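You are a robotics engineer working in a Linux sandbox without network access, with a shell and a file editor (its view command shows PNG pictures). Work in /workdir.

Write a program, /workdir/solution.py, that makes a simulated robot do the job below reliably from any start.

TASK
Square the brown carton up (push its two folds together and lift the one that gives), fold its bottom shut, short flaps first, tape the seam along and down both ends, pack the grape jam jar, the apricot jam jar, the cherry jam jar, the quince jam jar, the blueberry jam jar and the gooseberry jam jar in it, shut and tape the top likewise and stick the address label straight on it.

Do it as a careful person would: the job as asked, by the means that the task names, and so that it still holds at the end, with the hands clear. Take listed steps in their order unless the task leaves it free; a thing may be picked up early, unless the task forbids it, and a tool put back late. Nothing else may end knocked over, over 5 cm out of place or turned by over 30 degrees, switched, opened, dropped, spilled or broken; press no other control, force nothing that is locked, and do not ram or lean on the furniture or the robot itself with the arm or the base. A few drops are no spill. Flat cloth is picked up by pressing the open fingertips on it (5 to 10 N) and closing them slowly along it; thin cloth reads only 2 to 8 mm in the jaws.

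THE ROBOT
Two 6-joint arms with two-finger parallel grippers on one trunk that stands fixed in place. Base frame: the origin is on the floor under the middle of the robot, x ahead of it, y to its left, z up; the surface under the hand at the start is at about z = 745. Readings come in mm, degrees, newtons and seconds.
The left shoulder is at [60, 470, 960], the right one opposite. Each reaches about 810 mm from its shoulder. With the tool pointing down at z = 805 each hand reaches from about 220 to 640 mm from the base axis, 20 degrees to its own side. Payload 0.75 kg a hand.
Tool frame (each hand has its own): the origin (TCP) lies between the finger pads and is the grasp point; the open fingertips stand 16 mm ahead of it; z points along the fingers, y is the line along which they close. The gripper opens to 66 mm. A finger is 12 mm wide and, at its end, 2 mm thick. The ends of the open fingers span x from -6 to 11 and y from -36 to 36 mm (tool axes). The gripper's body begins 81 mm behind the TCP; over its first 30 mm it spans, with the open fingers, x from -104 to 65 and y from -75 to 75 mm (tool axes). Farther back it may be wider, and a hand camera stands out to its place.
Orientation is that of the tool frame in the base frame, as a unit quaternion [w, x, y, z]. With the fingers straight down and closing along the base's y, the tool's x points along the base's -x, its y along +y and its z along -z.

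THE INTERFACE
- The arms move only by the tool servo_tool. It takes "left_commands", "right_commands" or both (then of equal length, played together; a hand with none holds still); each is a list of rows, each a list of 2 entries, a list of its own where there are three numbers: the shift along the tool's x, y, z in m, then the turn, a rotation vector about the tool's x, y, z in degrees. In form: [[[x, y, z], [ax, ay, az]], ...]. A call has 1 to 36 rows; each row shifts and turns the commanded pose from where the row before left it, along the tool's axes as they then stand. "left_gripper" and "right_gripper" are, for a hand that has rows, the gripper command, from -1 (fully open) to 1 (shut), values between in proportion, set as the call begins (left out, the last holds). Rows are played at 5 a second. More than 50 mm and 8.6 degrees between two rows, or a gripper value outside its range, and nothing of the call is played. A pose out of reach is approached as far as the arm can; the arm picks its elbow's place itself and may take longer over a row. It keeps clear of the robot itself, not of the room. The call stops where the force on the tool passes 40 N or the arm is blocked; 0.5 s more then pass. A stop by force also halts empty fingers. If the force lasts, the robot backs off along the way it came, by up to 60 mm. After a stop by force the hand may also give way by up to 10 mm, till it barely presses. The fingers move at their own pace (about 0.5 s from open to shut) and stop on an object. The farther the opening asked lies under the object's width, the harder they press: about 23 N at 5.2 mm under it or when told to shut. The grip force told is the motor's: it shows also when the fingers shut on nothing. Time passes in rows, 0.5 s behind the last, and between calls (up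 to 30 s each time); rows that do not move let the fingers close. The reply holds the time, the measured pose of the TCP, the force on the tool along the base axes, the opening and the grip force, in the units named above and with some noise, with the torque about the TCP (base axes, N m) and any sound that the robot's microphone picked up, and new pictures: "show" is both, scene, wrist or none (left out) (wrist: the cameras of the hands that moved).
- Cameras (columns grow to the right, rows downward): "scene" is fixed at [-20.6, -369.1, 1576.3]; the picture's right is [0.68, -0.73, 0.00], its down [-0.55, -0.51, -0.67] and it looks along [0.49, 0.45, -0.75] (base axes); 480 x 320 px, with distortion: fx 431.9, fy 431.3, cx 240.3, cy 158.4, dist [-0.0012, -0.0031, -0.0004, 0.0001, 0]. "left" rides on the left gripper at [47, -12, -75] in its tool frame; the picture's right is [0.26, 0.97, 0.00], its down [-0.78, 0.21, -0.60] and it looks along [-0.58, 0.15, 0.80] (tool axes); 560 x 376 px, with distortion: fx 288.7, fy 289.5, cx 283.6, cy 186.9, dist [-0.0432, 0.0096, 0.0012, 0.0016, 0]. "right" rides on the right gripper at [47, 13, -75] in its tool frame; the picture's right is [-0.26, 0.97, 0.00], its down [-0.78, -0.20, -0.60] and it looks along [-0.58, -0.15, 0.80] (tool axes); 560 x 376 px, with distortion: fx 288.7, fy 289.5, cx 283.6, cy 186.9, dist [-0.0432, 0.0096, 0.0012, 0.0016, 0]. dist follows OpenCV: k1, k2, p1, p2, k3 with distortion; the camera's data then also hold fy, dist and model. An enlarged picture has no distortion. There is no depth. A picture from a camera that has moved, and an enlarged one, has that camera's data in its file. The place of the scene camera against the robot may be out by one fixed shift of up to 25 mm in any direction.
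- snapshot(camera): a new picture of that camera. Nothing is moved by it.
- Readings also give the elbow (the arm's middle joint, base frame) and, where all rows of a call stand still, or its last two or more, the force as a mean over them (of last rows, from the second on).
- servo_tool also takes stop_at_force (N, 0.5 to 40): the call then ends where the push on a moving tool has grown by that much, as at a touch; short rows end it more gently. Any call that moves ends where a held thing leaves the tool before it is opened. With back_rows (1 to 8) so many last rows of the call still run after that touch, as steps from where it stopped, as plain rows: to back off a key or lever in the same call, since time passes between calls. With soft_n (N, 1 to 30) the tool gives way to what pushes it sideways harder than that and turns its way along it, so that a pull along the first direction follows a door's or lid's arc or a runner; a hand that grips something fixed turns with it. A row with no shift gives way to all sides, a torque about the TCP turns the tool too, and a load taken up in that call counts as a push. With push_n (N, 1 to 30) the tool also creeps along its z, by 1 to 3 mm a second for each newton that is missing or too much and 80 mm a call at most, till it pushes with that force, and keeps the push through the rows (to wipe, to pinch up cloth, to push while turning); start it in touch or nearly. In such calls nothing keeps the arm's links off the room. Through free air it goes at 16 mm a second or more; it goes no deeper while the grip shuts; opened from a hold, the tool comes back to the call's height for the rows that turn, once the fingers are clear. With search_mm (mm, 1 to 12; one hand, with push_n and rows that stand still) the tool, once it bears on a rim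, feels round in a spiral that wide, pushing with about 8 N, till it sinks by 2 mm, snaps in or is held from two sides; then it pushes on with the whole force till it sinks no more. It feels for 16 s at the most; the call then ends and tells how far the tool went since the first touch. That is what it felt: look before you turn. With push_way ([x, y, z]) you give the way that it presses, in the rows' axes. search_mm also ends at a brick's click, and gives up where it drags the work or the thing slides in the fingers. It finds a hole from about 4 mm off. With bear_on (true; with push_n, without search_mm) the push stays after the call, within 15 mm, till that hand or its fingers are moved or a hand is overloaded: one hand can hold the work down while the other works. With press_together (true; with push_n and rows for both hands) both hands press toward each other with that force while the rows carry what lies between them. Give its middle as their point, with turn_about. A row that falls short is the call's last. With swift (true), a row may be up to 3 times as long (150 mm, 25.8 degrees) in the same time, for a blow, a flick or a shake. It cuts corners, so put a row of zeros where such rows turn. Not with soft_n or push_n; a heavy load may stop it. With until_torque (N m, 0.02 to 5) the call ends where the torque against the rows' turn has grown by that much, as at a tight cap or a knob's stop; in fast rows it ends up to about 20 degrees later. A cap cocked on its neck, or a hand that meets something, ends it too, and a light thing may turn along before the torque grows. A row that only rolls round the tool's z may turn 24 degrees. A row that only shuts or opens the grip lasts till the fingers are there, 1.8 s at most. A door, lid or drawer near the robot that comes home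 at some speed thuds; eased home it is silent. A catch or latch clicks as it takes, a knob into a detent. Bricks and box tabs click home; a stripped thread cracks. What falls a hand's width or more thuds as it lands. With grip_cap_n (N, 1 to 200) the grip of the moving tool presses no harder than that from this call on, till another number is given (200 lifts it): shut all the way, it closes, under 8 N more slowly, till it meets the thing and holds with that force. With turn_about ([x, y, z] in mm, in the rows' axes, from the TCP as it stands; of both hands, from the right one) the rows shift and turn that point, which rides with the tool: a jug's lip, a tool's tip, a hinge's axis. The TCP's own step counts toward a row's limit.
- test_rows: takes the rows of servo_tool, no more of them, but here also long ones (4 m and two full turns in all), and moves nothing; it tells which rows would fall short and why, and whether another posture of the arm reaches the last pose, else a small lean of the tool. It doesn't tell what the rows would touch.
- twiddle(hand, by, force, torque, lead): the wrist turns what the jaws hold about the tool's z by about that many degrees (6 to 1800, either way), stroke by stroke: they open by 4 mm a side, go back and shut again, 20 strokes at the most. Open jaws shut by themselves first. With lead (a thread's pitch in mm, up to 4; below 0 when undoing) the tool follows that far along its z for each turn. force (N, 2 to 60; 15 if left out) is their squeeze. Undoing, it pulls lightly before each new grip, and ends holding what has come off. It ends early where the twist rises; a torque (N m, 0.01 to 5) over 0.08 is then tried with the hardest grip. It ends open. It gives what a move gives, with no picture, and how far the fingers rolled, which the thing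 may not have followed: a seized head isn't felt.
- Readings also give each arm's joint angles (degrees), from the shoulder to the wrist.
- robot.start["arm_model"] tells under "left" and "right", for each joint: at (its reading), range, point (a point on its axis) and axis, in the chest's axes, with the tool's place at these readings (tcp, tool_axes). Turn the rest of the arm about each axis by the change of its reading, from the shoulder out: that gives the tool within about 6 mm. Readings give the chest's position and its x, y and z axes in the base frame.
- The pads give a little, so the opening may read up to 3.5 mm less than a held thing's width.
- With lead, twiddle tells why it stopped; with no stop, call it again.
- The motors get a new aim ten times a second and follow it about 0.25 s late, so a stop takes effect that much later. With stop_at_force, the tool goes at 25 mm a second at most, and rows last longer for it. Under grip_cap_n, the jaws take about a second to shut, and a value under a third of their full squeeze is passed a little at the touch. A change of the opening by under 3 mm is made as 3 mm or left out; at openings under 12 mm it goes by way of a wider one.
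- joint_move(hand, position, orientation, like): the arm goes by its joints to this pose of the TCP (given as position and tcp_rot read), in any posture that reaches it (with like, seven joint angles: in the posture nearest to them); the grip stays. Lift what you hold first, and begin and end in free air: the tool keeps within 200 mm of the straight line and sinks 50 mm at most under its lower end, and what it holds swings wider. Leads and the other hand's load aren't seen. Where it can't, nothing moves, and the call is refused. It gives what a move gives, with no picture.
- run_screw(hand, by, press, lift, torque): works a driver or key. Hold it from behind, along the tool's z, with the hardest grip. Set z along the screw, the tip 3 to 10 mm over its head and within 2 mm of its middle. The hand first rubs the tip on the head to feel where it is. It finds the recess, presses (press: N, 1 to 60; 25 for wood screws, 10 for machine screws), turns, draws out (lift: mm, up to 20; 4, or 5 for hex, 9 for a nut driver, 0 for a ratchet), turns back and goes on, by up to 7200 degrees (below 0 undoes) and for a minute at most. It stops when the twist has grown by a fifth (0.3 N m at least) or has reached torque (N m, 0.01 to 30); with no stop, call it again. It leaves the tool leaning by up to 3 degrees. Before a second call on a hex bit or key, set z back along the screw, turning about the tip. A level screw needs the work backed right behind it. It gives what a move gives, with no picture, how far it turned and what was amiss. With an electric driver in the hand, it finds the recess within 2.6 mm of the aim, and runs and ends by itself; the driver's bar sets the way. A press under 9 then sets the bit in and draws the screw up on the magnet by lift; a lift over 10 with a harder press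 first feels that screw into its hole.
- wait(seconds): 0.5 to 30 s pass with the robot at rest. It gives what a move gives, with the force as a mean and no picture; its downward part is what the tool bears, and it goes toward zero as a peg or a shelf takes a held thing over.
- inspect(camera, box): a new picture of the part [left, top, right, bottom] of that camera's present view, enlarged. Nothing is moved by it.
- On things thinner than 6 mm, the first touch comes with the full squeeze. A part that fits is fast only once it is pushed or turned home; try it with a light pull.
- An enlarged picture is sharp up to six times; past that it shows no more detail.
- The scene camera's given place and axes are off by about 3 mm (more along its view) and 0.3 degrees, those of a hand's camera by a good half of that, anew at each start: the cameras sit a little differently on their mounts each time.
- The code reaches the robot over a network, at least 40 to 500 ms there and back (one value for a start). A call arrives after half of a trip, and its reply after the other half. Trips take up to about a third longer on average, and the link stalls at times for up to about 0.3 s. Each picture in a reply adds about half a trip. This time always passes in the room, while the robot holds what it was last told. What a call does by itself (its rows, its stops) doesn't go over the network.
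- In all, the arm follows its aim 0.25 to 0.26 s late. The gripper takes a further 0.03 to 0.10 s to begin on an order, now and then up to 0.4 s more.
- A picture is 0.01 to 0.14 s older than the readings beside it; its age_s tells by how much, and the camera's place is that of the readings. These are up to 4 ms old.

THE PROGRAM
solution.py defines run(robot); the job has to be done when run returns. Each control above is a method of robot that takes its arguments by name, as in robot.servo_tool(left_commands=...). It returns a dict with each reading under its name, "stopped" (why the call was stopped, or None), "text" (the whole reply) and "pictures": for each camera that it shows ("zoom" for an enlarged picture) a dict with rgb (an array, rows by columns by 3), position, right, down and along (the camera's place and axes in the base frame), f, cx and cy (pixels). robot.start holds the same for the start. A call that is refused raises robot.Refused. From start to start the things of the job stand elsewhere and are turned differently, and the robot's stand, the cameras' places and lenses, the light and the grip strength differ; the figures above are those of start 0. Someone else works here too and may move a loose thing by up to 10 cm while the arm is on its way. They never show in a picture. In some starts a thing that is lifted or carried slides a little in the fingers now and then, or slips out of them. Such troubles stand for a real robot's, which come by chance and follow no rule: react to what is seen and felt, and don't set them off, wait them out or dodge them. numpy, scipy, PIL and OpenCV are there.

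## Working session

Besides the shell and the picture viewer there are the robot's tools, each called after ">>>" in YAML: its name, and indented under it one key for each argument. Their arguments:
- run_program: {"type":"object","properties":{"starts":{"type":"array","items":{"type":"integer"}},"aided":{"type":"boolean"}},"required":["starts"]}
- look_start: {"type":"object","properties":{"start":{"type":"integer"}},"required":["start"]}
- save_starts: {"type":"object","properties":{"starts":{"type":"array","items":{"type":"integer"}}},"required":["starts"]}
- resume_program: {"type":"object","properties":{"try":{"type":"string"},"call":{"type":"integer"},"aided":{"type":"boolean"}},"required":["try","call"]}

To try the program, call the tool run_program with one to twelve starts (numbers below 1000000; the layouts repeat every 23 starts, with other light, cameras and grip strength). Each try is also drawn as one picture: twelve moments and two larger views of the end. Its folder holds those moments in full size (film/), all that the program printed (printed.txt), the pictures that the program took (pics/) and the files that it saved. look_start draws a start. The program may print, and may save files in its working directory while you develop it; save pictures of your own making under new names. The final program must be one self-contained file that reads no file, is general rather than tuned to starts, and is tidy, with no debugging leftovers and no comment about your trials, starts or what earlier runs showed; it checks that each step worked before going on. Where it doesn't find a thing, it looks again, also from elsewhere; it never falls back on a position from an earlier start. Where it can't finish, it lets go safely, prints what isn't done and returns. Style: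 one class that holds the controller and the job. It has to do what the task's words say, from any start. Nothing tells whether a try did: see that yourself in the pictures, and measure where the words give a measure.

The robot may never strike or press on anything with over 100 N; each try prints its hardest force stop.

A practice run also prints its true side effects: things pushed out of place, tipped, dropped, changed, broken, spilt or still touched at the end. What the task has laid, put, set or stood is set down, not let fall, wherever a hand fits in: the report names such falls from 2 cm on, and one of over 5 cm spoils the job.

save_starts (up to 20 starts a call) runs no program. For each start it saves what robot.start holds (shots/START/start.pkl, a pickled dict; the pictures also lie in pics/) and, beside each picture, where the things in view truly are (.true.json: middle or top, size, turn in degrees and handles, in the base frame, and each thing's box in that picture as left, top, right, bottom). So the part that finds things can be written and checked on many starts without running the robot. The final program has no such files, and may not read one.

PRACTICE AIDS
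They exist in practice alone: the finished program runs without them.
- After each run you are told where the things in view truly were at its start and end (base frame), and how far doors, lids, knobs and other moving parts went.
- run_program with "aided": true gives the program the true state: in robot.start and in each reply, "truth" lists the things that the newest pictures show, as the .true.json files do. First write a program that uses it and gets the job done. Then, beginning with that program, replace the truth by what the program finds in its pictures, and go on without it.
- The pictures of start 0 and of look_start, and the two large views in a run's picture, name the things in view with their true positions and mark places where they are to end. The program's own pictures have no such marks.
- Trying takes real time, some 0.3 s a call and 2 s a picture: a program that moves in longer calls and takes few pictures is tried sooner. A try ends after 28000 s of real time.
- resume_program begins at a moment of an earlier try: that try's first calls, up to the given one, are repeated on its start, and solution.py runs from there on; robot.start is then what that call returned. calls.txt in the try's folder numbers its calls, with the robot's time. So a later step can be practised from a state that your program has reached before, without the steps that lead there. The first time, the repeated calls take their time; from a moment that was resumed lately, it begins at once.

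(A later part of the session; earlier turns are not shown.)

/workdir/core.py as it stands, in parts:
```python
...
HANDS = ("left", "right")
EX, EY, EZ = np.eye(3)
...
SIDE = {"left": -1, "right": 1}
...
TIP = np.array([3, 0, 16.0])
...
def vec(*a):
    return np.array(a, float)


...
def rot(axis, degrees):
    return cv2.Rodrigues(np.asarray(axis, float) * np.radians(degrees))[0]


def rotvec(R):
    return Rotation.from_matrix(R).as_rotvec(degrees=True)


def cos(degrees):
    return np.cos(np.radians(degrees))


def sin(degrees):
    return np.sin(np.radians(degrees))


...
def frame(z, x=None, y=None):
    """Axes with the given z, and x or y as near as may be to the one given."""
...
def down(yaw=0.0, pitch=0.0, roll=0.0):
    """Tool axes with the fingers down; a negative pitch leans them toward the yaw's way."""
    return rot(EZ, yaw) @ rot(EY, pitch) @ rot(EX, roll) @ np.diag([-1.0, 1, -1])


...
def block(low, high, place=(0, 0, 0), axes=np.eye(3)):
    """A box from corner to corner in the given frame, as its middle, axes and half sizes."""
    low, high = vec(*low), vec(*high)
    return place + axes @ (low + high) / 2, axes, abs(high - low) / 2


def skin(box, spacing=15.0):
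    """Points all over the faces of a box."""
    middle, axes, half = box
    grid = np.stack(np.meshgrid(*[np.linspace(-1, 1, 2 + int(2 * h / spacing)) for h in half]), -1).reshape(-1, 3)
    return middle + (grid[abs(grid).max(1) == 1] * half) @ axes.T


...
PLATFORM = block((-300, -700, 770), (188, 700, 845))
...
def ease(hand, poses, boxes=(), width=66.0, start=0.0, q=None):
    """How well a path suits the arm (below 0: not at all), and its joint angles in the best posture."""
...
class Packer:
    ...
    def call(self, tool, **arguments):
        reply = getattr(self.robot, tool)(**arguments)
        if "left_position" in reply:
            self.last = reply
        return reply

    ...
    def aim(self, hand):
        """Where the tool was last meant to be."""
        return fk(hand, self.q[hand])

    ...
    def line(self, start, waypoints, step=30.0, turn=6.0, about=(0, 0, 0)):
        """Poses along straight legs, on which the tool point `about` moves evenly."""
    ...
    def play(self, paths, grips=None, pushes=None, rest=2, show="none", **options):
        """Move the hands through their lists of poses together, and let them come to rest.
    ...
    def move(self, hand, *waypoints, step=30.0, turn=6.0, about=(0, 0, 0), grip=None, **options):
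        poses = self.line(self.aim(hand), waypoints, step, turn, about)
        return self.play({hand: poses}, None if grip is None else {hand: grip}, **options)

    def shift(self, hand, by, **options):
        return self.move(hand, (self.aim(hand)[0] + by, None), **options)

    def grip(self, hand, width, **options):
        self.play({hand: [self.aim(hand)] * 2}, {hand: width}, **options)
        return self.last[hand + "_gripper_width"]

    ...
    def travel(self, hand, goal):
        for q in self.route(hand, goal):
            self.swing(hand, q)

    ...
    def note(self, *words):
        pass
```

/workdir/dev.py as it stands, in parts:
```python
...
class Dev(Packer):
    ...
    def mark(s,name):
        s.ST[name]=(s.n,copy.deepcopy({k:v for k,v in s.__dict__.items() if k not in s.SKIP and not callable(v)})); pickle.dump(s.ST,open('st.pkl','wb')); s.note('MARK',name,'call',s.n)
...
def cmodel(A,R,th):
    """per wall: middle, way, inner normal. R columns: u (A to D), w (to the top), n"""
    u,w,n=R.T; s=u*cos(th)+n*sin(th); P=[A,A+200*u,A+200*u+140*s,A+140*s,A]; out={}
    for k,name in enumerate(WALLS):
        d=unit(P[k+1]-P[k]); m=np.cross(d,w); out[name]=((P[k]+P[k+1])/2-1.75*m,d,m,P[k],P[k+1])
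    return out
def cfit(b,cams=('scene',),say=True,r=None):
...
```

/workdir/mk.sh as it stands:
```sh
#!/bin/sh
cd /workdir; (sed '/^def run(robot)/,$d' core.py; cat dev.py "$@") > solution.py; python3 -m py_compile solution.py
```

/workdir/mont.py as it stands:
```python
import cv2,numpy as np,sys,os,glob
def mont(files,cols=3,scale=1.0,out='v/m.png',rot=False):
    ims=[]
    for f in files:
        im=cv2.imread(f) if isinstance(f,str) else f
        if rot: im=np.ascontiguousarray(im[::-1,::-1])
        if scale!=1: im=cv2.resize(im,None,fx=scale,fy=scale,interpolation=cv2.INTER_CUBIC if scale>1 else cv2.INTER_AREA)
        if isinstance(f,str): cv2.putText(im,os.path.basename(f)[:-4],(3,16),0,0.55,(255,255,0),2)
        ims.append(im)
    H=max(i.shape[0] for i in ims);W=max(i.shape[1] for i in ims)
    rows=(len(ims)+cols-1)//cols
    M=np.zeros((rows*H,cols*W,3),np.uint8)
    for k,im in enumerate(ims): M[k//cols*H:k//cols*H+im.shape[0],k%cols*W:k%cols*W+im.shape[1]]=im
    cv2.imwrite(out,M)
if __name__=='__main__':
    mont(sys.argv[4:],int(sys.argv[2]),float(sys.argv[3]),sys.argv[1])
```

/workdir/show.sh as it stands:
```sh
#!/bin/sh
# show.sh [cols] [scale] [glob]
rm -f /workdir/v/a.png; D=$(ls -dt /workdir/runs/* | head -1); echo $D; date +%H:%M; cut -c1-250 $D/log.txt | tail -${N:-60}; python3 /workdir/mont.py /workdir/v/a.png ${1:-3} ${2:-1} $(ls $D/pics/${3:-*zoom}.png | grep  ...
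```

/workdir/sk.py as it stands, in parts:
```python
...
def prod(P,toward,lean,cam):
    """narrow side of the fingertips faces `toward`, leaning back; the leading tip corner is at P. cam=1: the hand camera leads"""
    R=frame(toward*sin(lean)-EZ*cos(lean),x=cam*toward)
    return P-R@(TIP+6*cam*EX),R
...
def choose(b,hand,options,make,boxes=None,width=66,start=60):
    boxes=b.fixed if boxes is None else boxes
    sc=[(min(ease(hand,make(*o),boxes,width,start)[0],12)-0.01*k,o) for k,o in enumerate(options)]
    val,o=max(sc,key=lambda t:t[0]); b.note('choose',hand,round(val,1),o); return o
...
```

```bash
cd /workdir
cat >> sk.py <<'E'
def tube_boxes(A,R,th,lo=-118.5,hi=118.5):
    return [block((-np.linalg.norm(q-p)/2,-2,lo),(np.linalg.norm(q-p)/2,2,hi),c,np.c_[d,np.cross(R[:,1],d),R[:,1]]) for c,d,m,p,q in cmodel(A,R,th).values()]
def tube_points(th):
    return np.concatenate([skin(x,40) for x in tube_boxes(np.zeros(3),np.eye(3),th)])
def standing(M,yaw,th,up):
    """A and axes of the tube standing at M with u at the yaw; up=+1: top up"""
    u=rot(EZ,yaw)@EX; w=up*EZ; n=np.cross(u,w); A=vec(*M[:2],0)-100*u-70*(u*cos(th)+n*sin(th)); A[2]=745+118.5
    return A,np.c_[u,w,n]
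def arch(p0,R0,p1,R1,points,high=90,n=16):
    """poses from one to the other that keep the carried points (tool frame) high over the table in between"""
    v=rotvec(R1@R0.T); out=[]
    for t in np.linspace(0,1,n+1):
        R=rot(v,t)@R0; p=p0+(p1-p0)*t; p[2]=745+high-(points@R.T)[:,2].min(); out.append((p,R))
    return out+[(p1,R1)]
def diagonal(th): return np.hypot(200+140*cos(th),140*sin(th)),np.degrees(np.arctan2(140*sin(th),200+140*cos(th)))
def cradle(M,az,th,sg,pitch,width,over=0,cam=1,height=138):
    """sg=+1: corner B, which lies toward az from M; tube bottom-up"""
    L,a=diagonal(th); out=sg*(rot(EZ,az-a+th/2)@EX); P=vec(*M[:2],745+height)+sg*(L/2-over)*(rot(EZ,az)@EX)
    P=P+out*(3.5/sin(th/2)-width/2/np.tan(np.radians(th/2)))
    R=frame(-out*cos(pitch)-EZ*sin(pitch),x=-cam*EZ)
    return P-R@(TIP+6*np.sign(R[:,0]@-out)*EX),R
E
cat > e20.py <<'E'
RESUME=('048_start4','d')
def job(b):
    A,R,th=cfit(b); u,w,n=R.T; b.extra=tube_boxes(A,R,th)
    b.go('left',(vec(380,330,1050),down(0)))
    M=vec(335,40,0); az=90; A1,R1=standing(M,az-diagonal(th)[1],th,-1); pts=tube_points(th)
    def path(d,a,pitch,cam):
        H=140*(EX*cos(th)+EZ*sin(th))+d*EX-48.5*EY+1.75*EZ
        Rt=frame(rot(EZ,a)@EY,y=cam*EZ); pt=H-26*EY
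        tilt=rot(u,-pitch); R0=tilt@R@Rt; p0=A+R@H-26*tilt@w
        held=(pts-pt)@Rt
        return [(p0-70*R0[:,2],R0),(p0,R0)]+arch(p0,R0,A1+R1@pt,R1@Rt,held)
    o=choose(b,'right',[(d,a,p,c) for p in (25,35) for d in (35,20) for a in (0,-15,15) for c in (1,-1)],path)
    P=path(*o); val,Q=ease('right',P,b.fixed,66,60); b.note(Q[0],Q[-1])
    b.move('right',b.aim('right'),grip=66)
    b.travel('right',Q[0]); b.move('right',P[1],step=15); b.note(b.grip('right',0)); cfit(b,r=b.call('snapshot',camera='scene'))
    cfit(b,r=b.move('right',P[2],step=20,show='scene'))
    cfit(b,r=b.move('right',*P[3:-1],show='scene'))
    cfit(b,r=b.move('right',(P[-1][0]+15*EZ,P[-1][1]),show='scene'))
    cfit(b,r=b.move('right',P[-1],step=5,show='scene'))
    b.grip('right',30); cfit(b,r=b.shift('right',90*EZ,show='scene')); b.mark('a')
    A,R,th=b.fit; u,w,n=R.T; b.extra=tube_boxes(A,R,th); M=A+100*u+70*(u*cos(th)+n*sin(th)); az=np.degrees(np.arctan2(u[1],u[0]))+diagonal(th)[1]
    f=lambda h,t,over=0:cradle(M,az,t,-SIDE[h],30,26,over)
    for h in HANDS: b.note(ease(h,[f(h,th,-70)]+[f(h,t) for t in (th,90,120,150)],b.fixed)[0]); b.go(h,f(h,th,-70),f(h,th),f(h,150))
    go=lambda L,step,**k:cfit(b,r=b.play({h:b.line(b.aim(h),[f(h,*a) for a in L],step) for h in HANDS},show='scene',**k))
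    go([(th,-5)],15,grips={h:26 for h in HANDS}); b.mark('b')
    for t0,t1 in ((50,90),(100,130),(135,148)): go([(t,4) for t in np.linspace(t0,t1,5)],10)
    go([(t,0) for t in np.linspace(140,90,6)]+[(90,-40)],10); b.mark('c')
E
./mk.sh sk.py e20.py
```

```text
(no output)
```

>>> resume_program:
  try: "048_start4"
  call: 58
  aided: true

```text
start 4: the program ran to its end; ended at 150 s after 13 calls; force stops 0; side effects: none; picture: runs/049_start4/film.png
truly, at the start (base frame, mm): grape jam jar middle [544.0, 383.0, 783.0], turned 126.0 degrees; brown carton inside top [317.0, -5.0, 818.0], turned 0.0 degrees; apricot jam jar middle [503.0, 463.0, 783.0], turned 104.0 degrees; cherry jam jar middle [467.0, 342.0, 783.0], turned 138.0 degrees; quince jam jar middle [425.0, 422.0, 783.0], turned 113.0 degrees; blueberry jam jar middle [389.0, 301.0, 783.0], turned 118.0 degrees; gooseberry jam jar middle [347.0, 381.0, 783.0], turned 130.0 degrees; address label middle [443.0, -176.0, 820.0], turned -87.0 degrees; brown carton left wall middle [286.0, 37.0, 753.0], turned to 2.0 degrees (shut 90.0, open 0.0); brown carton left bottom flap middle [287.0, -43.0, 753.0], turned to 0.0 degrees (shut 90.0, open 0.0); brown carton left top flap middle [286.0, 116.0, 753.0], turned to 0.0 degrees (shut 90.0, open 0.0); brown carton front bottom flap middle [317.0, -47.0, 747.0], turned to 0.0 degrees (shut 90.0, open 0.0); brown carton front top flap middle [316.0, 121.0, 747.0], turned to 0.0 degrees (shut 90.0, open 0.0); brown carton back wall middle [456.0, 38.0, 756.0], turned to 178.0 degrees (shut 90.0, open 0.0); brown carton back bottom flap middle [457.0, -46.0, 756.0], turned to 0.0 degrees (shut 90.0, open 0.0); brown carton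 back top flap middle [456.0, 121.0, 756.0], turned to 0.0 degrees (shut 90.0, open 0.0)
truly, at the end (base frame, mm): brown carton middle [290.0, 70.0, 747.0], turned -2.0 degrees; grape jam jar middle [544.0, 383.0, 783.0], turned 126.0 degrees; brown carton inside top [289.0, 28.0, 818.0], turned -2.0 degrees; apricot jam jar middle [503.0, 463.0, 783.0], turned 104.0 degrees; cherry jam jar middle [467.0, 342.0, 783.0], turned 138.0 degrees; quince jam jar middle [425.0, 422.0, 783.0], turned 113.0 degrees; blueberry jam jar middle [389.0, 301.0, 783.0], turned 118.0 degrees; gooseberry jam jar middle [347.0, 381.0, 783.0], turned 130.0 degrees; address label middle [443.0, -176.0, 820.0], turned -87.0 degrees; brown carton left wall middle [252.0, 72.0, 782.0], turned to 26.9 degrees (shut 90.0, open 0.0); brown carton back wall middle [415.0, 66.0, 814.0], turned to 153.1 degrees (shut 90.0, open 0.0); brown carton left bottom flap middle [249.0, -8.0, 782.0], turned to -0.1 degrees (shut 90.0, open 0.0); brown carton back bottom flap middle [412.0, -18.0, 814.0], turned to 0.2 degrees (shut 90.0, open 0.0); brown carton left top flap middle [255.0, 152.0, 782.0], turned to 0.1 degrees (shut 90.0, open 0.0); brown carton back top flap middle [418.0, 149.0, 813.0], turned to 1.5 degrees (shut 90.0, open 0.0); brown carton front bottom flap middle [287.0, -13.0, 747.0], turned to 0.3 degrees (shut 90.0, open 0.0)
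truly, parts that move: brown carton left wall turns from 90 (shut) to 0 (open) degrees: 2 at the start, 2 to 48.8 on the way, 26.9 at the end; brown carton left bottom flap turns from 90 (shut) to 0 (open) degrees: 0 at the start, -1.6 to 0.6 on the way, -0.1 at the end; brown carton left top flap turns from 90 (shut) to 0 (open) degrees: 0 at the start, 0 to 0.1 on the way, 0.1 at the end; brown carton front bottom flap turns from 90 (shut) to 0 (open) degrees: 0 at the start, 0 to 3.1 on the way, 0.3 at the end; brown carton front top flap turns from 90 (shut) to 0 (open) degrees: 0 at the start, 0 to 0 on the way, 0 at the end; brown carton back wall turns from 90 (shut) to 0 (open) degrees: 178 at the start, 84.3 to 178 on the way, 153.1 at the end; brown carton back bottom flap turns from 90 (shut) to 0 (open) degrees: 0 at the start, -0.3 to 0.4 on the way, 0.2 at the end; brown carton back top flap turns from 90 (shut) to 0 (open) degrees: 0 at the start, 0 to 4.5 on the way, 1.5 at the end
EXC
```

```bash
cd /workdir; ./show.sh 4 0.8 '*scene'
```

```text
/workdir/runs/049_start4
03:00
   FIT A [185.8  59.4 748.6] u [-0.1 -0. ] w [0.0, 1.0, -0.0] th 39.2 rms 0.2 rt=-2 
60 swing t122 |l [382 327 1050] e[2.1 -2.8 -0.3] r1 F[8 -4 2] w66
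choose right 12.0 (35, -15, 25, 1)
[ 48.1  19.  132.5 143.6  41.1 -78.8] [65.2 32.9 66.3  2.5 65.9 -9.5]
61 play t125 |r [281 -102 782] e[-1.5 1.1 -0.5] r1 F[0 1 -2] w66
62 swing t126 |r [309 -72 874] e[-1.7 2.4 -4.7] r1 F[4 6 -5] w66
63 play t129 |r [330 -15 849] e[1.2 -1.7 -0.9] r0 F[-1 -2 1] w66
64 play t131 |r [331 -14 850] e[1.8 -1.3 0.2] r0 F[0 -3 1] w0
0.0
   FIT A [190.3  74.4 748.7] u [-2.2  0. ] w [0.04, 1.0, -0.0] th 26.9 rms 0.2  
66 play t135 |r [330 -14 1000] e[0.6 -1.4 -2.2] r0 F[-2 -4 -1] w0
   FIT A [190.3  74.4 748.8] u [-2.2  0. ] w [0.04, 1.0, -0.0] th 26.9 rms 0.2 kt=2 
67 play t140 |r [288 43 1029] e[-0.3 0.4 0.9] r0 F[1 2 1] w0
   FIT A [190.3  74.3 748.7] u [-2.2  0. ] w [0.04, 1.0, -0.0] th 26.9 rms 0.2 kt=2 
68 play t142 |r [288 43 955] e[0.3 0.5 2.4] r0 F[-1 0 -1] w0
   FIT A [190.3  74.3 748.7] u [-2.2  0. ] w [0.04, 1.0, -0.0] th 26.9 rms 0.2 kt=2 
69 play t145 |r [288 43 941] e[0.3 1 2.6] r0 F[0 3 0] w0
   FIT A [190.3  74.3 748.7] u [-2.2  0. ] w [0.04, 1.0, -0.0] th 26.9 rms 0.2 kt=2 
70 play t147 |r [287 43 941] e[-0.4 0.9 2.5] r0 F[0 2 0] w30
71 play t150 |r [286 40 1029] e[-1.4 -2 0.7] r0 F[-3 -6 -4] w30
   FIT A [190.3  74.3 748.7] u [-2.2  0. ] w [0.04, 1.0, -0.0] th 26.9 rms 0.2 kt=2 
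MARK a call 71
-999.0
Traceback (most recent call last):
  File "solution.py", line 638, in run
    try: job(b)
         ~~~^^^
  File "solution.py", line 793, in job
    for h in HANDS: b.note(ease(h,[f(h,th,-70)]+[f(h,t) for t in (th,90,120,150)],b.fixed)[0]); b.go(h,f(h,th,-70),f(h,th),f(h,150))
                                                                                                ~~~~^^^^^^^^^^^^^^^^^^^^^^^^^^^^^^^^
  File "solution.py", line 440, in go
    raise RuntimeError(f"the {hand} hand can't reach its place")
RuntimeError: the left hand can't reach its place
```

```bash
cd /workdir; python3 - <<'E'
s=open('/workdir/e20.py').read()
s=s.replace("p0=A+R@H-26*tilt@w","p0=A+R@H-28*w+3*n").replace("[(p0-70*R0[:,2],R0),(p0,R0)]","[(p0-75*w+10*n,R0),(p0,R0)]")
open('/workdir/e20.py','w').write(s)
E
./mk.sh sk.py e20.py
```

```text
(no output)
```

>>> resume_program:
  try: "048_start4"
  call: 58
  aided: true

```text
start 4: the program ran to its end; ended at 179 s after 23 calls; force stops 0; side effects: none; picture: runs/050_start4/film.png
truly, at the start (base frame, mm): grape jam jar middle [544.0, 383.0, 783.0], turned 126.0 degrees; brown carton inside top [317.0, -5.0, 818.0], turned 0.0 degrees; apricot jam jar middle [503.0, 463.0, 783.0], turned 104.0 degrees; cherry jam jar middle [467.0, 342.0, 783.0], turned 138.0 degrees; quince jam jar middle [425.0, 422.0, 783.0], turned 113.0 degrees; blueberry jam jar middle [389.0, 301.0, 783.0], turned 118.0 degrees; gooseberry jam jar middle [347.0, 381.0, 783.0], turned 130.0 degrees; address label middle [443.0, -176.0, 820.0], turned -87.0 degrees; brown carton left wall middle [286.0, 37.0, 753.0], turned to 2.0 degrees (shut 90.0, open 0.0); brown carton left bottom flap middle [287.0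, -43.0, 753.0], turned to 0.0 degrees (shut 90.0, open 0.0); brown carton left top flap middle [286.0, 116.0, 753.0], turned to 0.0 degrees (shut 90.0, open 0.0); brown carton front bottom flap middle [317.0, -47.0, 747.0], turned to 0.0 degrees (shut 90.0, open 0.0); brown carton front top flap middle [316.0, 121.0, 747.0], turned to 0.0 degrees (shut 90.0, open 0.0); brown carton back wall middle [456.0, 38.0, 756.0], turned to 178.0 degrees (shut 90.0, open 0.0); brown carton back bottom flap middle [457.0, -46.0, 756.0], turned to 0.0 degrees (shut 90.0, open 0.0); brown carton back top flap middle [456.0, 121.0, 756.0], turned to 0.0 degrees (shut 90.0, open 0.0)
truly, at the end (base frame, mm): brown carton middle [411.0, 38.0, 864.0], turned 51.0 degrees; grape jam jar middle [544.0, 383.0, 783.0], turned 126.0 degrees; brown carton inside top [355.0, 83.0, 906.0], turned 51.0 degrees; apricot jam jar middle [503.0, 463.0, 783.0], turned 104.0 degrees; quince jam jar middle [425.0, 422.0, 783.0], turned 113.0 degrees; gooseberry jam jar middle [347.0, 381.0, 783.0], turned 130.0 degrees; address label middle [443.0, -176.0, 820.0], turned -87.0 degrees; brown carton right wall middle [414.0, 156.0, 864.0], turned to 96.6 degrees (shut 90.0, open 0.0); brown carton left wall middle [286.0, -2.0, 864.0], turned to 96.6 degrees (shut 90.0, open 0.0); brown carton right bottom flap middle [415.0, 156.0, 944.0], turned to -0.1 degrees (shut 90.0, open 0.0); brown carton left bottom flap middle [286.0, -3.0, 944.0], turned to -1.3 degrees (shut 90.0, open 0.0); brown carton back wall middle [290.0, 116.0, 864.0], turned to 83.4 degrees (shut 90.0, open 0.0); brown carton back bottom flap middle [290.0, 115.0, 948.0], turned to 1.3 degrees (shut 90.0, open 0.0); brown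 carton front bottom flap middle [410.0, 38.0, 948.0], turned to 0.4 degrees (shut 90.0, open 0.0); brown carton right top flap middle [414.0, 156.0, 784.0], turned to 0.6 degrees (shut 90.0, open 0.0); brown carton left top flap middle [286.0, -3.0, 784.0], turned to -1.3 degrees (shut 90.0, open 0.0)
truly, parts that move: brown carton left wall turns from 90 (shut) to 0 (open) degrees: 2 at the start, 2 to 135 on the way, 96.6 at the end; brown carton left bottom flap turns from 90 (shut) to 0 (open) degrees: 0 at the start, -4 to 0.6 on the way, -1.3 at the end; brown carton left top flap turns from 90 (shut) to 0 (open) degrees: 0 at the start, -1.4 to 0 on the way, -1.3 at the end; brown carton front bottom flap turns from 90 (shut) to 0 (open) degrees: 0 at the start, 0 to 0.4 on the way, 0.4 at the end; brown carton front top flap turns from 90 (shut) to 0 (open) degrees: 0 at the start, 0 to 1.5 on the way, 1.4 at the end; brown carton back wall turns from 90 (shut) to 0 (open) degrees: 178 at the start, 45 to 178 on the way, 83.4 at the end; brown carton back bottom flap turns from 90 (shut) to 0 (open) degrees: 0 at the start, -13.1 to 2.2 on the way, 1.3 at the end; brown carton back top flap turns from 90 (shut) to 0 (open) degrees: 0 at the start, 0 to 1 on the way, 1 at the end
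```

```bash
cd /workdir; ./show.sh 4 0.8 '*scene'
```

```text
/workdir/runs/050_start4
03:02
   FIT A [185.8  59.4 748.6] u [-0.1 -0. ] w [0.0, 1.0, -0.0] th 39.2 rms 0.2 rt=-2 
60 swing t122 |l [382 327 1050] e[2.1 -2.8 -0.3] r1 F[8 -4 2] w66
choose right 12.0 (35, -15, 25, 1)
[ 43.1  24.2 132.3 140.6  46.4 -80.8] [65.2 32.9 66.3  2.5 65.9 -9.5]
61 play t125 |r [281 -102 782] e[-1.5 1.1 -0.5] r1 F[0 1 -2] w66
62 swing t126 |r [329 -90 918] e[-0.3 2.2 -3.9] r0 F[5 5 -4] w66
63 swing t128 |r [329 -89 858] e[0.1 3.3 5.7] r1 F[0 2 5] w66
64 play t130 |r [329 -18 842] e[-0.2 -0.8 -0.2] r0 F[-1 -2 1] w66
65 play t132 |r [330 -18 842] e[0.4 -0.9 -0.1] r0 F[0 -1 0] w3
2.8
   FIT A [184.8  60.4 761.2] u [-0.8  0.4] w [0.01, 0.99, -0.14] th 27.3 rms 0.2 kb=-13 lb=-4 
67 play t137 |r [328 -18 998] e[-0.8 -1.2 -3.7] r1 F[0 -1 -1] w2
   FIT A [220.8  12.6 864. ] u [-0.5  0.9] w [0.02, 0.9, -0.44] th 52.2 rms 0.2 lb=-1 lt=-1 
68 play t142 |r [286 42 1027] e[-1.3 -0.4 -1 ] r1 F[-3 -6 -4] w2
   FIT A [363.1 -83.4 941.9] u [75.6  2.2] w [-0.01, 0.04, -1.0] th 52.2 rms 0.2 kt=1 ft=1 lb=-1 lt=-1 
69 play t144 |r [287 43 953] e[-0.9 0.9 0.4] r0 F[5 9 2] w2
   FIT A [363.3 -80.8 866.9] u [75.4  2.8] w [-0.01, 0.05, -1.0] th 52.2 rms 0.2 kt=1 ft=1 lb=-1 lt=-1 
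70 play t146 |r [287 45 944] e[-0.5 2.2 5.7] r1 F[4 11 7] w2
   FIT A [363.5 -83.1 864.2] u [75.3  2.6] w [0.05, 0.03, -1.0] th 50.8 rms 0.2 kb=2 kt=1 ft=2 lb=-1 lt=-1 
71 play t149 |r [287 44 943] e[-0.9 1.4 4.5] r1 F[1 3 1] w30
72 play t151 |r [287 40 1028] e[-1 -2.1 0.2] r0 F[1 0 1] w30
   FIT A [367.8 -81.2 864. ] u [74.7 -0. ] w [-0.0, -0.0, -1.0] th 50.5 rms 0.2 kb=1 kt=1 ft=1 lb=-1 lt=-1 
MARK a call 72
38.59552336812061
73 swing t156 |l [337 291 891] e[2.8 -1.1 3 ] r1 F[2 -1 2] w66
30.156366927759677
74 swing t159 |r [388 -150 1279] e[1.8 2.7 -1.9] r1 F[7 5 6] w30
75 swing t161 |r [375 -145 964] e[1.4 1.7 6 ] r1 F[0 0 4] w30
76 swing t162 |r [374 -145 895] e[0.8 2.3 6.4] r1 F[1 2 4] w30
77 play t164 |l [340 228 888] e[-0.2 0.3 0.1] r0 F[-2 0 1] w26 |r [367 -83 887] e[-0.1 -1.2 -1.9] r0 F[2 0 -3] w26
   FIT A [366.3 -81.8 863.9] u [74.7  0. ] w [-0.0, 0.0, -1.0] th 50.9 rms 0.2 kb=1 lb=-1 lt=-1 
MARK b call 77
78 play t168 |l [342 200 890] e[0.1 2.5 1.1] r0 F[-2 3 0] w26 |r [367 -55 887] e[0.5 -2.8 -1 ] r0 F[-2 -2 0] w27
   FIT A [363.4 -41.8 863.8] u [60.   0.1] w [0.0, 0.0, -1.0] th 94.9 rms 0.2 kb=1 lb=-1 
79 play t171 |l [345 159 890] e[3 2.2 1.6] r1 F[0 1 3] w27 |r [368 -15 888] e[2.1 -2.8 -0.2] r0 F[-2 -4 0] w25
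   FIT A [357.    2.1 863.9] u [48.4 -0.1] w [-0.0, -0.0, -1.0] th 133.4 rms 0.2 kb=1 lb=-1 lt=-1 
80 play t173 |l [351 148 886] e[10.8 12.9 -2.2] r2 F[-2 10 -1] w28 |r [381 -7 884] e[13.8 -16.4 -4.7] r2 F[2 -10 0] w26
   FIT A [357.3   3.3 863.8] u [41.8 -0. ] w [-0.0, -0.0, -1.0] th 135.1 rms 0.2 kb=1 lb=-1 
81 play t178 |l [336 241 890] e[-1.9 -0.2 2 ] r0 F[-4 0 4] w27 |r [370 -95 887] e[-0.8 0.6 -1.9] r0 F[-1 0 -2] w25
   FIT A [346.1 -38.3 863.7] u [50.9  0.1] w [-0.0, 0.0, -1.0] th 96.6 rms 0.2 kb=1 lb=-1 
MARK c call 81
```

View /workdir/v/a.png

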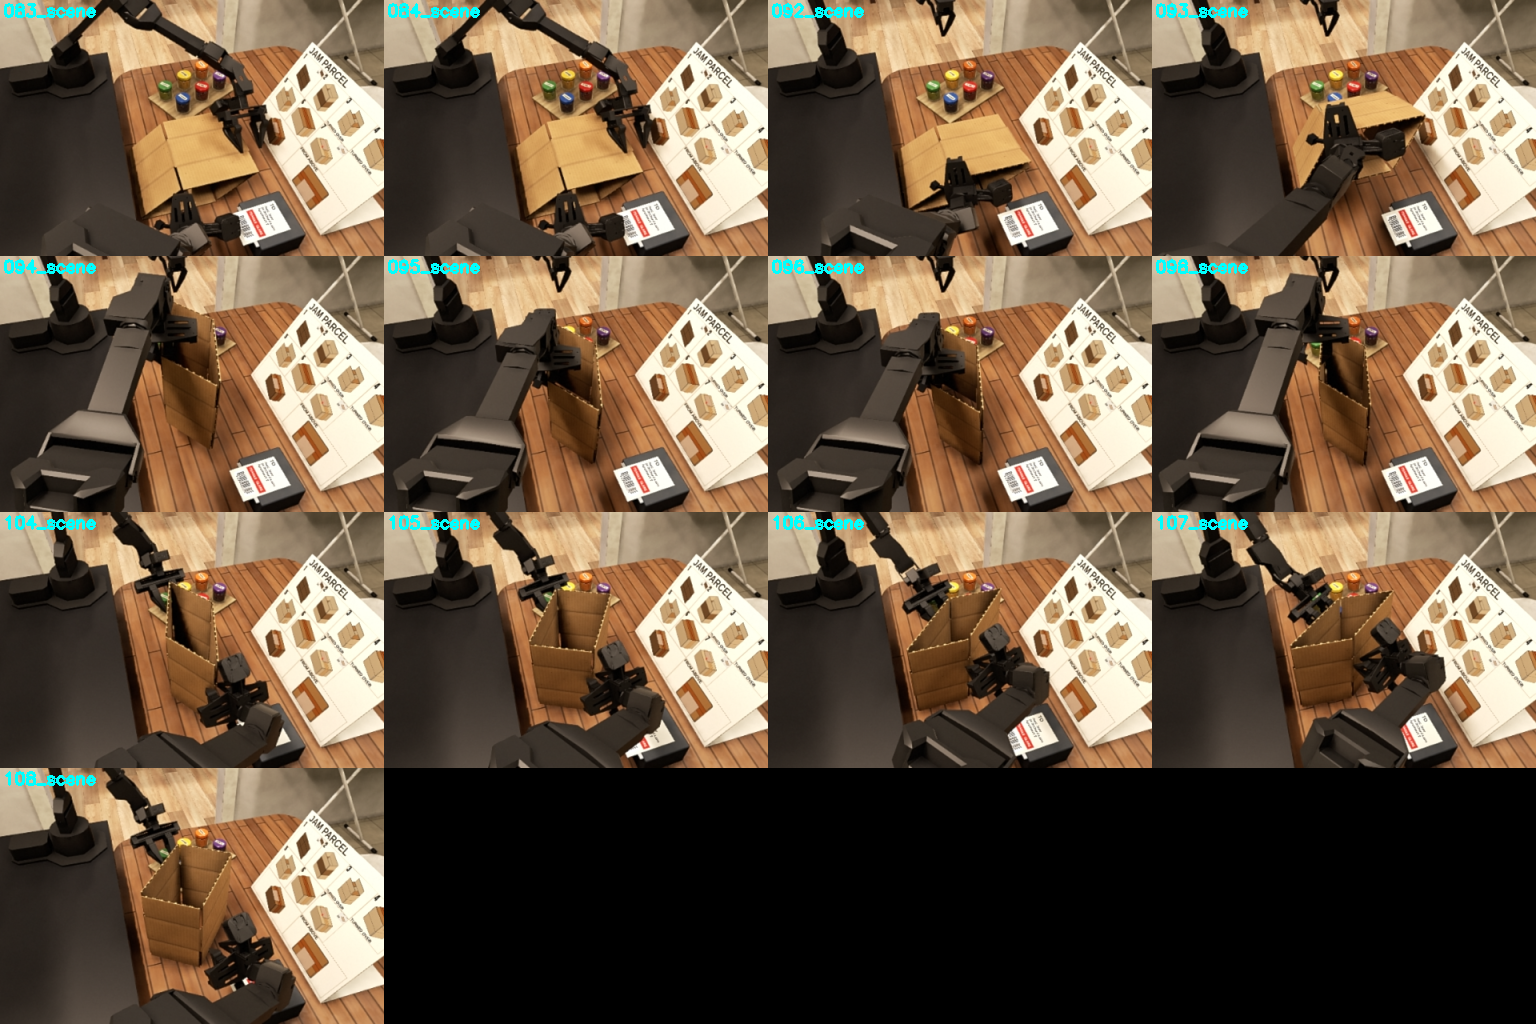

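```bash
cd /workdir
cat >> sk.py <<'E'
def middle(fit):
    A,R,th=fit; u,w,n=R.T; return A+100*u+70*(u*cos(th)+n*sin(th)),np.degrees(np.arctan2(u[1],u[0]))
def place(b,hand,M1,yaw1):
    A,R,th=cfit(b); M,yaw=middle(b.fit); b.extra=tube_boxes(A,R,th); up=np.sign(R[2,1])
    W=cmodel(A,R,th); k=max(('front','back'),key=lambda k:-SIDE[hand]*W[k][0][1]); c,d,m,_,_=W[k]
    T=rot(EZ,yaw1-yaw); M1=vec(*M1[:2],M[2])
    def path(cam):
        R0=frame(-EZ,x=cam*d); p0=c+70*EZ-3*R0[:,0]; p1=M1+T@(p0-M)
        return [(p0+90*EZ,R0),(p0,R0),(p0+12*EZ,R0),(p1+12*EZ,T@R0),(p1,T@R0),(p1+90*EZ,T@R0)]
    P=path(*choose(b,hand,[(1,),(-1,)],path))
    b.go(hand,*P); b.move(hand,P[1],grip=50,step=20); b.grip(hand,0); b.move(hand,*P[2:4],step=15); b.move(hand,P[4],step=4); b.grip(hand,30); b.move(hand,P[5])
    cfit(b); b.extra=tube_boxes(*b.fit)
def pusher(P,inward,lean,cam=1):
    """both fingertips side by side, narrow side toward `inward`, leaning back; leading tip corner at P"""
    return prod(P,inward,lean,cam)
E
cat > e21.py <<'E'
RESUME=('050_start4','c')
def job(b):
    b.go('right',(vec(300,-250,1050),down(0)))
    place(b,'left',(370,30),0); b.mark('a')
    M,yaw=middle(b.fit); u=rot(EZ,yaw)@EX
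    def f(h,a,r,lean=None):
        i=-SIDE[h]*-u if h=='left' else u   # left: far flap
        i=-u if h=='left' else u
        P=M-100*i+44.5*EZ+r*(EZ*cos(a)+i*sin(a))+3.5*(EZ*sin(a)-i*cos(a))
        return prod(P,i,np.interp(a,(0,90),(40,5)) if lean is None else lean,1)
    for h in HANDS:
        P=[f(h,-25,60),f(h,0,55),f(h,45,50),f(h,90,45),f(h,130,35)]; b.note(h,ease(h,P,b.fixed)[0]); 
    for h in HANDS: b.go(h,f(h,-25,60),f(h,0,55),f(h,90,45))
    go=lambda L,step=10,**k:cfit(b,r=b.play({h:b.line(b.aim(h),[f(h,*a) for a in L],step) for h in HANDS},show='scene',**k))
    go([(0,55)],grips={h:40 for h in HANDS}); b.mark('b')
    go([(15,55),(30,55)]); go([(45,55),(60,55)]); go([(45,55),(30,55),(15,55),(0,55)])
    go([(15,55),(30,55),(45,55),(60,55),(75,50),(90,50)]); go([(105,45),(120,42)]); go([(135,38)]); go([(110,45),(90,50),(60,55),(30,55)])
E
./mk.sh sk.py e21.py
```

```text
(no output)
```

>>> resume_program:
  try: "050_start4"
  call: 81
  aided: true

```text
start 4: the program ran to its end; ended at 207 s after 13 calls; force stops 0; side effects: none; picture: runs/051_start4/film.png
truly, at the start (base frame, mm): grape jam jar middle [544.0, 383.0, 783.0], turned 126.0 degrees; brown carton inside top [317.0, -5.0, 818.0], turned 0.0 degrees; apricot jam jar middle [503.0, 463.0, 783.0], turned 104.0 degrees; cherry jam jar middle [467.0, 342.0, 783.0], turned 138.0 degrees; quince jam jar middle [425.0, 422.0, 783.0], turned 113.0 degrees; blueberry jam jar middle [389.0, 301.0, 783.0], turned 118.0 degrees; gooseberry jam jar middle [347.0, 381.0, 783.0], turned 130.0 degrees; address label middle [443.0, -176.0, 820.0], turned -87.0 degrees; brown carton left wall middle [286.0, 37.0, 753.0], turned to 2.0 degrees (shut 90.0, open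 0.0); brown carton left bottom flap middle [287.0, -43.0, 753.0], turned to 0.0 degrees (shut 90.0, open 0.0); brown carton left top flap middle [286.0, 116.0, 753.0], turned to 0.0 degrees (shut 90.0, open 0.0); brown carton front bottom flap middle [317.0, -47.0, 747.0], turned to 0.0 degrees (shut 90.0, open 0.0); brown carton front top flap middle [316.0, 121.0, 747.0], turned to 0.0 degrees (shut 90.0, open 0.0); brown carton back wall middle [456.0, 38.0, 756.0], turned to 178.0 degrees (shut 90.0, open 0.0); brown carton back bottom flap middle [457.0, -46.0, 756.0], turned to 0.0 degrees (shut 90.0, open 0.0); brown carton back top flap middle [456.0, 121.0, 756.0], turned to 0.0 degrees (shut 90.0, open 0.0)
truly, at the end (base frame, mm): brown carton middle [352.0, -42.0, 864.0], turned -1.0 degrees; grape jam jar middle [544.0, 383.0, 783.0], turned 126.0 degrees; apricot jam jar middle [503.0, 463.0, 783.0], turned 104.0 degrees; cherry jam jar middle [467.0, 342.0, 783.0], turned 138.0 degrees; quince jam jar middle [425.0, 422.0, 783.0], turned 113.0 degrees; blueberry jam jar middle [389.0, 301.0, 783.0], turned 118.0 degrees; gooseberry jam jar middle [347.0, 381.0, 783.0], turned 130.0 degrees; address label middle [443.0, -176.0, 820.0], turned -87.0 degrees; brown carton back bottom flap middle [359.0, 101.0, 948.0], turned to -0.2 degrees (shut 90.0, open 0.0); brown carton right bottom flap middle [457.0, 28.0, 944.0], turned to -0.1 degrees (shut 90.0, open 0.0); brown carton left bottom flap middle [253.0, 31.0, 944.0], turned to -1.3 degrees (shut 90.0, open 0.0); brown carton front bottom flap middle [352.0, -42.0, 948.0], turned to 0.4 degrees (shut 90.0, open 0.0); brown carton back wall middle [359.0, 101.0, 864.0], turned to 92.3 degrees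 (shut 90.0, open 0.0); brown carton right wall middle [457.0, 28.0, 864.0], turned to 87.7 degrees (shut 90.0, open 0.0); brown carton front top flap middle [352.0, -42.0, 780.0], turned to 0.6 degrees (shut 90.0, open 0.0); label feeder middle [469.0, -175.0, 782.0], turned -87.0 degrees
truly, parts that move: brown carton left wall turns from 90 (shut) to 0 (open) degrees: 2 at the start, 2 to 135 on the way, 87.7 at the end; brown carton left bottom flap turns from 90 (shut) to 0 (open) degrees: 0 at the start, -4 to 0.6 on the way, -1.3 at the end; brown carton left top flap turns from 90 (shut) to 0 (open) degrees: 0 at the start, -1.3 to 0 on the way, -1.3 at the end; brown carton front bottom flap turns from 90 (shut) to 0 (open) degrees: 0 at the start, 0 to 0.4 on the way, 0.4 at the end; brown carton front top flap turns from 90 (shut) to 0 (open) degrees: 0 at the start, 0 to 0.6 on the way, 0.6 at the end; brown carton back wall turns from 90 (shut) to 0 (open) degrees: 178 at the start, 45 to 178 on the way, 92.3 at the end; brown carton back bottom flap turns from 90 (shut) to 0 (open) degrees: 0 at the start, -13.1 to 2.2 on the way, -0.2 at the end; brown carton back top flap turns from 90 (shut) to 0 (open) degrees: 0 at the start, -0.1 to 1 on the way, -0.1 at the end
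EXC
```

```bash
cd /workdir; ./show.sh 4 0.8 '*scene'
```

```text
/workdir/runs/051_start4
03:05
82 swing t179 |r [381 -137 956] e[-0.7 0.4 -7.3] r1 F[0 1 -6] w25
83 swing t182 |r [301 -251 1045] e[0.8 -1 -5.1] r1 F[1 1 -4] w25
   FIT A [346.6 -41.3 864. ] u [51.2  0. ] w [-0.0, 0.0, -1.0] th 95.9 rms 0.2 kb=1 
choose left 12.0 (1,)
85 swing t185 |l [324 282 960] e[-2 -0.9 -3.9] r0 F[-2 -1 -6] w24
86 swing t189 |l [294 119 1096] e[1.4 3 1.7] r1 F[-5 10 -5] w24
87 swing t190 |l [295 115 1025] e[3 -0.7 0.8] r0 F[6 -8 2] w24
88 play t193 |l [293 117 936] e[0.9 1.2 2.1] r0 F[0 1 0] w50
89 play t195 |l [293 117 936] e[0.9 1.2 2.1] r0 F[-2 3 0] w2
90 play t199 |l [365 103 948] e[-0.7 1.3 2.4] r0 F[-6 7 -3] w2
91 play t201 |l [366 101 936] e[0.3 -0.4 1.6] r0 F[8 -5 4] w2
92 play t204 |l [366 100 936] e[0.2 -0.9 1.6] r0 F[-1 1 1] w30
93 play t206 |l [367 99 1023] e[1.3 -2.3 -0.6] r0 F[7 -9 4] w30
   FIT A [251.7 -39.1 863.8] u [-0.7 -0. ] w [-0.0, 0.0, -1.0] th 87.8 rms 0.2 lb=-1 
MARK a call 94
left -999.0
right 44.61114999887302
Traceback (most recent call last):
  File "solution.py", line 638, in run
    try: job(b)
         ~~~^^^
  File "solution.py", line 798, in job
    for h in HANDS: b.go(h,f(h,-25,60),f(h,0,55),f(h,90,45))
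                    ~~~~^^^^^^^^^^^^^^^^^^^^^^^^^^^^^^^^^^^^
  File "solution.py", line 440, in go
    raise RuntimeError(f"the {hand} hand can't reach its place")
RuntimeError: the left hand can't reach its place
```

```bash
cd /workdir; cat > e21.py <<'E'
RESUME=('050_start4','c')
def job(b):
    b.go('right',(vec(300,-250,1050),down(0)))
    place(b,'left',(345,40),-30); b.mark('a')
    M,yaw=middle(b.fit); u=rot(EZ,yaw)@EX
    def g(h,a,r,side):
        i=u if h=='left' else -u
        P=M-100*i+44.5*EZ+r*(EZ*cos(a)+i*sin(a))+3.5*(EZ*sin(a)-i*cos(a))
        p,R=prod(P,i,np.interp(a,(0,90),(30,10)),1); T=rot(u,side*SIDE[h]); return P+T@(p-P),T@R
    o={h:choose(b,h,[(0,),(10,),(20,),(30,)],lambda s:[g(h,*a,s) for a in((-25,60),(0,55),(45,50),(90,45),(130,35))]) for h in HANDS}
    f=lambda h,a,r:g(h,a,r,*o[h])
    for h in HANDS: b.go(h,f(h,-25,60),f(h,0,55),f(h,90,45))
    go=lambda L,step=10,**k:cfit(b,r=b.play({h:b.line(b.aim(h),[f(h,*a) for a in L],step) for h in HANDS},show='scene',**k))
    go([(0,55)],grips={h:30 for h in HANDS}); b.mark('b')
    go([(15,55),(30,55)]); go([(45,55),(60,55)]); go([(45,55),(30,55),(15,55),(0,55)])
    go([(15,55),(30,55),(45,55),(60,55),(75,50),(90,50)]); go([(105,45),(120,42)]); go([(135,38)]); go([(110,45),(90,50),(60,55),(30,55)])
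E
./mk.sh sk.py e21.py
```

```text
(no output)
```

>>> resume_program:
  try: "050_start4"
  call: 81
  aided: true

```text
start 4: the program ran to its end; ended at 240 s after 25 calls; force stops 0; side effects: jam carton front bottom is still touched; picture: runs/052_start4/film.png
truly, at the start (base frame, mm): grape jam jar middle [544.0, 383.0, 783.0], turned 126.0 degrees; brown carton inside top [317.0, -5.0, 818.0], turned 0.0 degrees; apricot jam jar middle [503.0, 463.0, 783.0], turned 104.0 degrees; cherry jam jar middle [467.0, 342.0, 783.0], turned 138.0 degrees; quince jam jar middle [425.0, 422.0, 783.0], turned 113.0 degrees; blueberry jam jar middle [389.0, 301.0, 783.0], turned 118.0 degrees; gooseberry jam jar middle [347.0, 381.0, 783.0], turned 130.0 degrees; address label middle [443.0, -176.0, 820.0], turned -87.0 degrees; brown carton left wall middle [286.0, 37.0, 753.0], turned to 2.0 degrees (shut 90.0, open 0.0); brown carton left bottom flap middle [287.0, -43.0, 753.0], turned to 0.0 degrees (shut 90.0, open 0.0); brown carton left top flap middle [286.0, 116.0, 753.0], turned to 0.0 degrees (shut 90.0, open 0.0); brown carton front bottom flap middle [317.0, -47.0, 747.0], turned to 0.0 degrees (shut 90.0, open 0.0); brown carton front top flap middle [316.0, 121.0, 747.0], turned to 0.0 degrees (shut 90.0, open 0.0); brown carton back wall middle [456.0, 38.0, 756.0], turned to 178.0 degrees (shut 90.0, open 0.0); brown carton back bottom flap middle [457.0, -46.0, 756.0], turned to 0.0 degrees (shut 90.0, open 0.0); brown carton back top flap middle [456.0, 121.0, 756.0], turned to 0.0 degrees (shut 90.0, open 0.0)
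truly, at the end (base frame, mm): brown carton middle [389.0, 9.0, 864.0], turned 60.0 degrees; grape jam jar middle [544.0, 383.0, 783.0], turned 126.0 degrees; brown carton inside top [326.0, 45.0, 906.0], turned 60.0 degrees; apricot jam jar middle [503.0, 463.0, 783.0], turned 104.0 degrees; quince jam jar middle [425.0, 422.0, 783.0], turned 113.0 degrees; gooseberry jam jar middle [347.0, 381.0, 783.0], turned 130.0 degrees; address label middle [443.0, -176.0, 820.0], turned -87.0 degrees; brown carton front bottom flap middle [388.0, 10.0, 948.0], turned to 1.3 degrees (shut 90.0, open 0.0); brown carton back bottom flap middle [315.0, 131.0, 948.0], turned to 1.4 degrees (shut 90.0, open 0.0); brown carton left bottom flap middle [301.0, -17.0, 944.0], turned to 0.9 degrees (shut 90.0, open 0.0); brown carton back wall middle [314.0, 132.0, 864.0], turned to 119.8 degrees (shut 90.0, open 0.0); brown carton left wall middle [300.0, -17.0, 864.0], turned to 60.2 degrees (shut 90.0, open 0.0); brown carton right bottom flap middle [403.0, 159.0, 944.0], turned to -1.2 degrees (shut 90.0, open 0.0); brown carton right wall middle [403.0, 158.0, 864.0], turned to 60.2 degrees (shut 90.0, open 0.0); brown carton front top flap middle [389.0, 9.0, 781.0], turned to 0.1 degrees (shut 90.0, open 0.0); brown carton back top flap middle [315.0, 131.0, 780.0], turned to 1.3 degrees (shut 90.0, open 0.0)
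truly, parts that move: brown carton left wall turns from 90 (shut) to 0 (open) degrees: 2 at the start, 2 to 96 on the way, 60.2 at the end; brown carton left bottom flap turns from 90 (shut) to 0 (open) degrees: 0 at the start, -1.3 to 4.9 on the way, 0.9 at the end; brown carton left top flap turns from 90 (shut) to 0 (open) degrees: 0 at the start, -1.3 to 0 on the way, -1.3 at the end; brown carton front bottom flap turns from 90 (shut) to 0 (open) degrees: 0 at the start, -1.6 to 1.3 on the way, 1.3 at the end; brown carton front top flap turns from 90 (shut) to 0 (open) degrees: 0 at the start, -0.4 to 0.6 on the way, 0.1 at the end; brown carton back wall turns from 90 (shut) to 0 (open) degrees: 178 at the start, 84 to 178 on the way, 119.8 at the end; brown carton back bottom flap turns from 90 (shut) to 0 (open) degrees: 0 at the start, -1.7 to 1.4 on the way, 1.4 at the end; brown carton back top flap turns from 90 (shut) to 0 (open) degrees: 0 at the start, 0 to 1.3 on the way, 1.3 at the end
```

```bash
cd /workdir; N=28 ./show.sh 4 0.8 '*scene'
```

```text
/workdir/runs/052_start4
03:07
91 play t202 |l [378 105 937] e[0.5 1.4 2.7] r0 F[0 4 0] w2
92 play t204 |l [378 104 937] e[1.4 -0.2 2.8] r1 F[3 -3 2] w30
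93 play t207 |l [377 104 1022] e[0.1 0.1 -1.5] r0 F[-5 5 -5] w30
   FIT A [207.6  37.1 863.9] u [-30.4   0. ] w [0.0, -0.0, -1.0] th 87.3 rms 0.2 lb=-1 
MARK a call 94
choose left 12.0 (0,)
choose right 12.0 (20,)
95 swing t210 |l [188 130 1065] e[2.3 -1.3 0.6] r1 F[1 -8 3] w30
96 swing t212 |l [206 116 976] e[-1.3 -2.3 5.8] r1 F[0 -1 4] w30
97 swing t214 |r [299 -253 1201] e[-0.7 -2.6 0.8] r0 F[-6 -6 -8] w25
98 swing t216 |r [452 -31 975] e[-3.2 0.2 5.2] r1 F[-15 -11 -3] w25
99 play t218 |l [228 106 972] e[-1.2 0 -1.1] r0 F[-1 2 -2] w30 |r [435 -20 971] e[2 -1.8 -1.7] r0 F[3 2 -1] w30
   FIT A [206.   38.1 863.8] u [-28.4   0.1] w [0.0, -0.0, -1.0] th 87.2 rms 0.2 lb=-1 lt=-1 
MARK b call 99
100 play t221 |l [251 92 968] e[-2.8 0.8 -1.2] r1 F[-2 3 -2] w30 |r [412 -8 967] e[4.4 -4.3 -1.7] r0 F[-5 -7 -4] w30
   FIT A [192.3 -22.  863.8] u [5.8 0. ] w [0.0, -0.0, -1.0] th 53.1 rms 0.2 kb=-2 fb=-1 lb=5 rb=5 
101 play t223 |l [272 80 950] e[-2 0.4 -1.2] r0 F[-3 3 -2] w30 |r [399 2 958] e[10.9 -4.8 7.6] r2 F[5 3 4] w30
   FIT A [203.7 -35.  863.8] u [19.  0.] w [0.0, -0.0, -1.0] th 35.4 rms 0.1 kb=-1 fb=-2 lb=4 
102 play t227 |l [230 105 973] e[1.1 -0.6 0.4] r0 F[1 -4 1] w30 |r [434 -19 974] e[0.8 -0.5 1.3] r0 F[-2 -2 -1] w30
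   FIT A [252.9 -62.4 863.1] u [20.5  5.4] w [0.1, -0.01, -0.99] th 63.6 rms 0.2 kb=-1 lb=2 
103 play t231 |l [275 76 929] e[-3.6 -0.4 2.9] r1 F[-5 7 -1] w30 |r [390 8 928] e[7.5 -2 3 ] r1 F[4 3 1] w30
   FIT A [212.3 -65.8 863.7] u [31.  0.] w [-0.0, 0.0, -1.0] th 31.4 rms 0.2 kb=-1 lb=2 rb=-1 
104 play t234 |l [268 82 907] e[-0.6 -0.7 2.8] r1 F[-1 2 1] w30 |r [396 5 908] e[3 1.2 3.8] r1 F[5 5 3] w30
   FIT A [277.9 -76.  867.9] u [45.9 -0. ] w [0.03, -0.03, -1.0] th 46.4 rms 0.2 fb=1 lb=1 rb=-1 
105 play t236 |l [261 86 898] e[0 -0.7 -0.3] r0 F[2 -1 -2] w30 |r [404 -2 900] e[3 -1 2.9] r0 F[-6 -9 -1] w30
   FIT A [293.3 -73.7 867.6] u [46.1 -0.1] w [0.02, -0.02, -1.0] th 53.0 rms 0.2 fb=1 lb=1 rb=-1 
106 play t240 |l [255 90 970] e[0.7 -0.7 1.5] r0 F[0 1 1] w30 |r [407 -5 972] e[-0.8 -0.6 3.4] r1 F[-9 -9 -3] w30
   FIT A [337.3 -76.6 864.2] u [60.2  0. ] w [0.0, -0.0, -1.0] th 60.3 rms 0.2 kb=1 kt=1 fb=1 rb=-1 
```

```bash
cd /workdir; ls runs/052_start4/pics | tail -12; python3 - <<'E'
import glob,cv2,numpy as np
f=sorted(glob.glob('/workdir/runs/052_start4/pics/*scene.png'))[-8:-5]
cv2.imwrite('/workdir/v/a.png',np.hstack([cv2.resize(cv2.imread(x)[40:260,120:380],None,fx=2,fy=2,interpolation=cv2.INTER_CUBIC) for x in f]))
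E
```

```text
136_scene.json
136_scene.png
137_scene.json
137_scene.png
138_scene.json
138_scene.png
139_scene.json
139_scene.png
140_scene.json
140_scene.png
141_scene.json
141_scene.png
```

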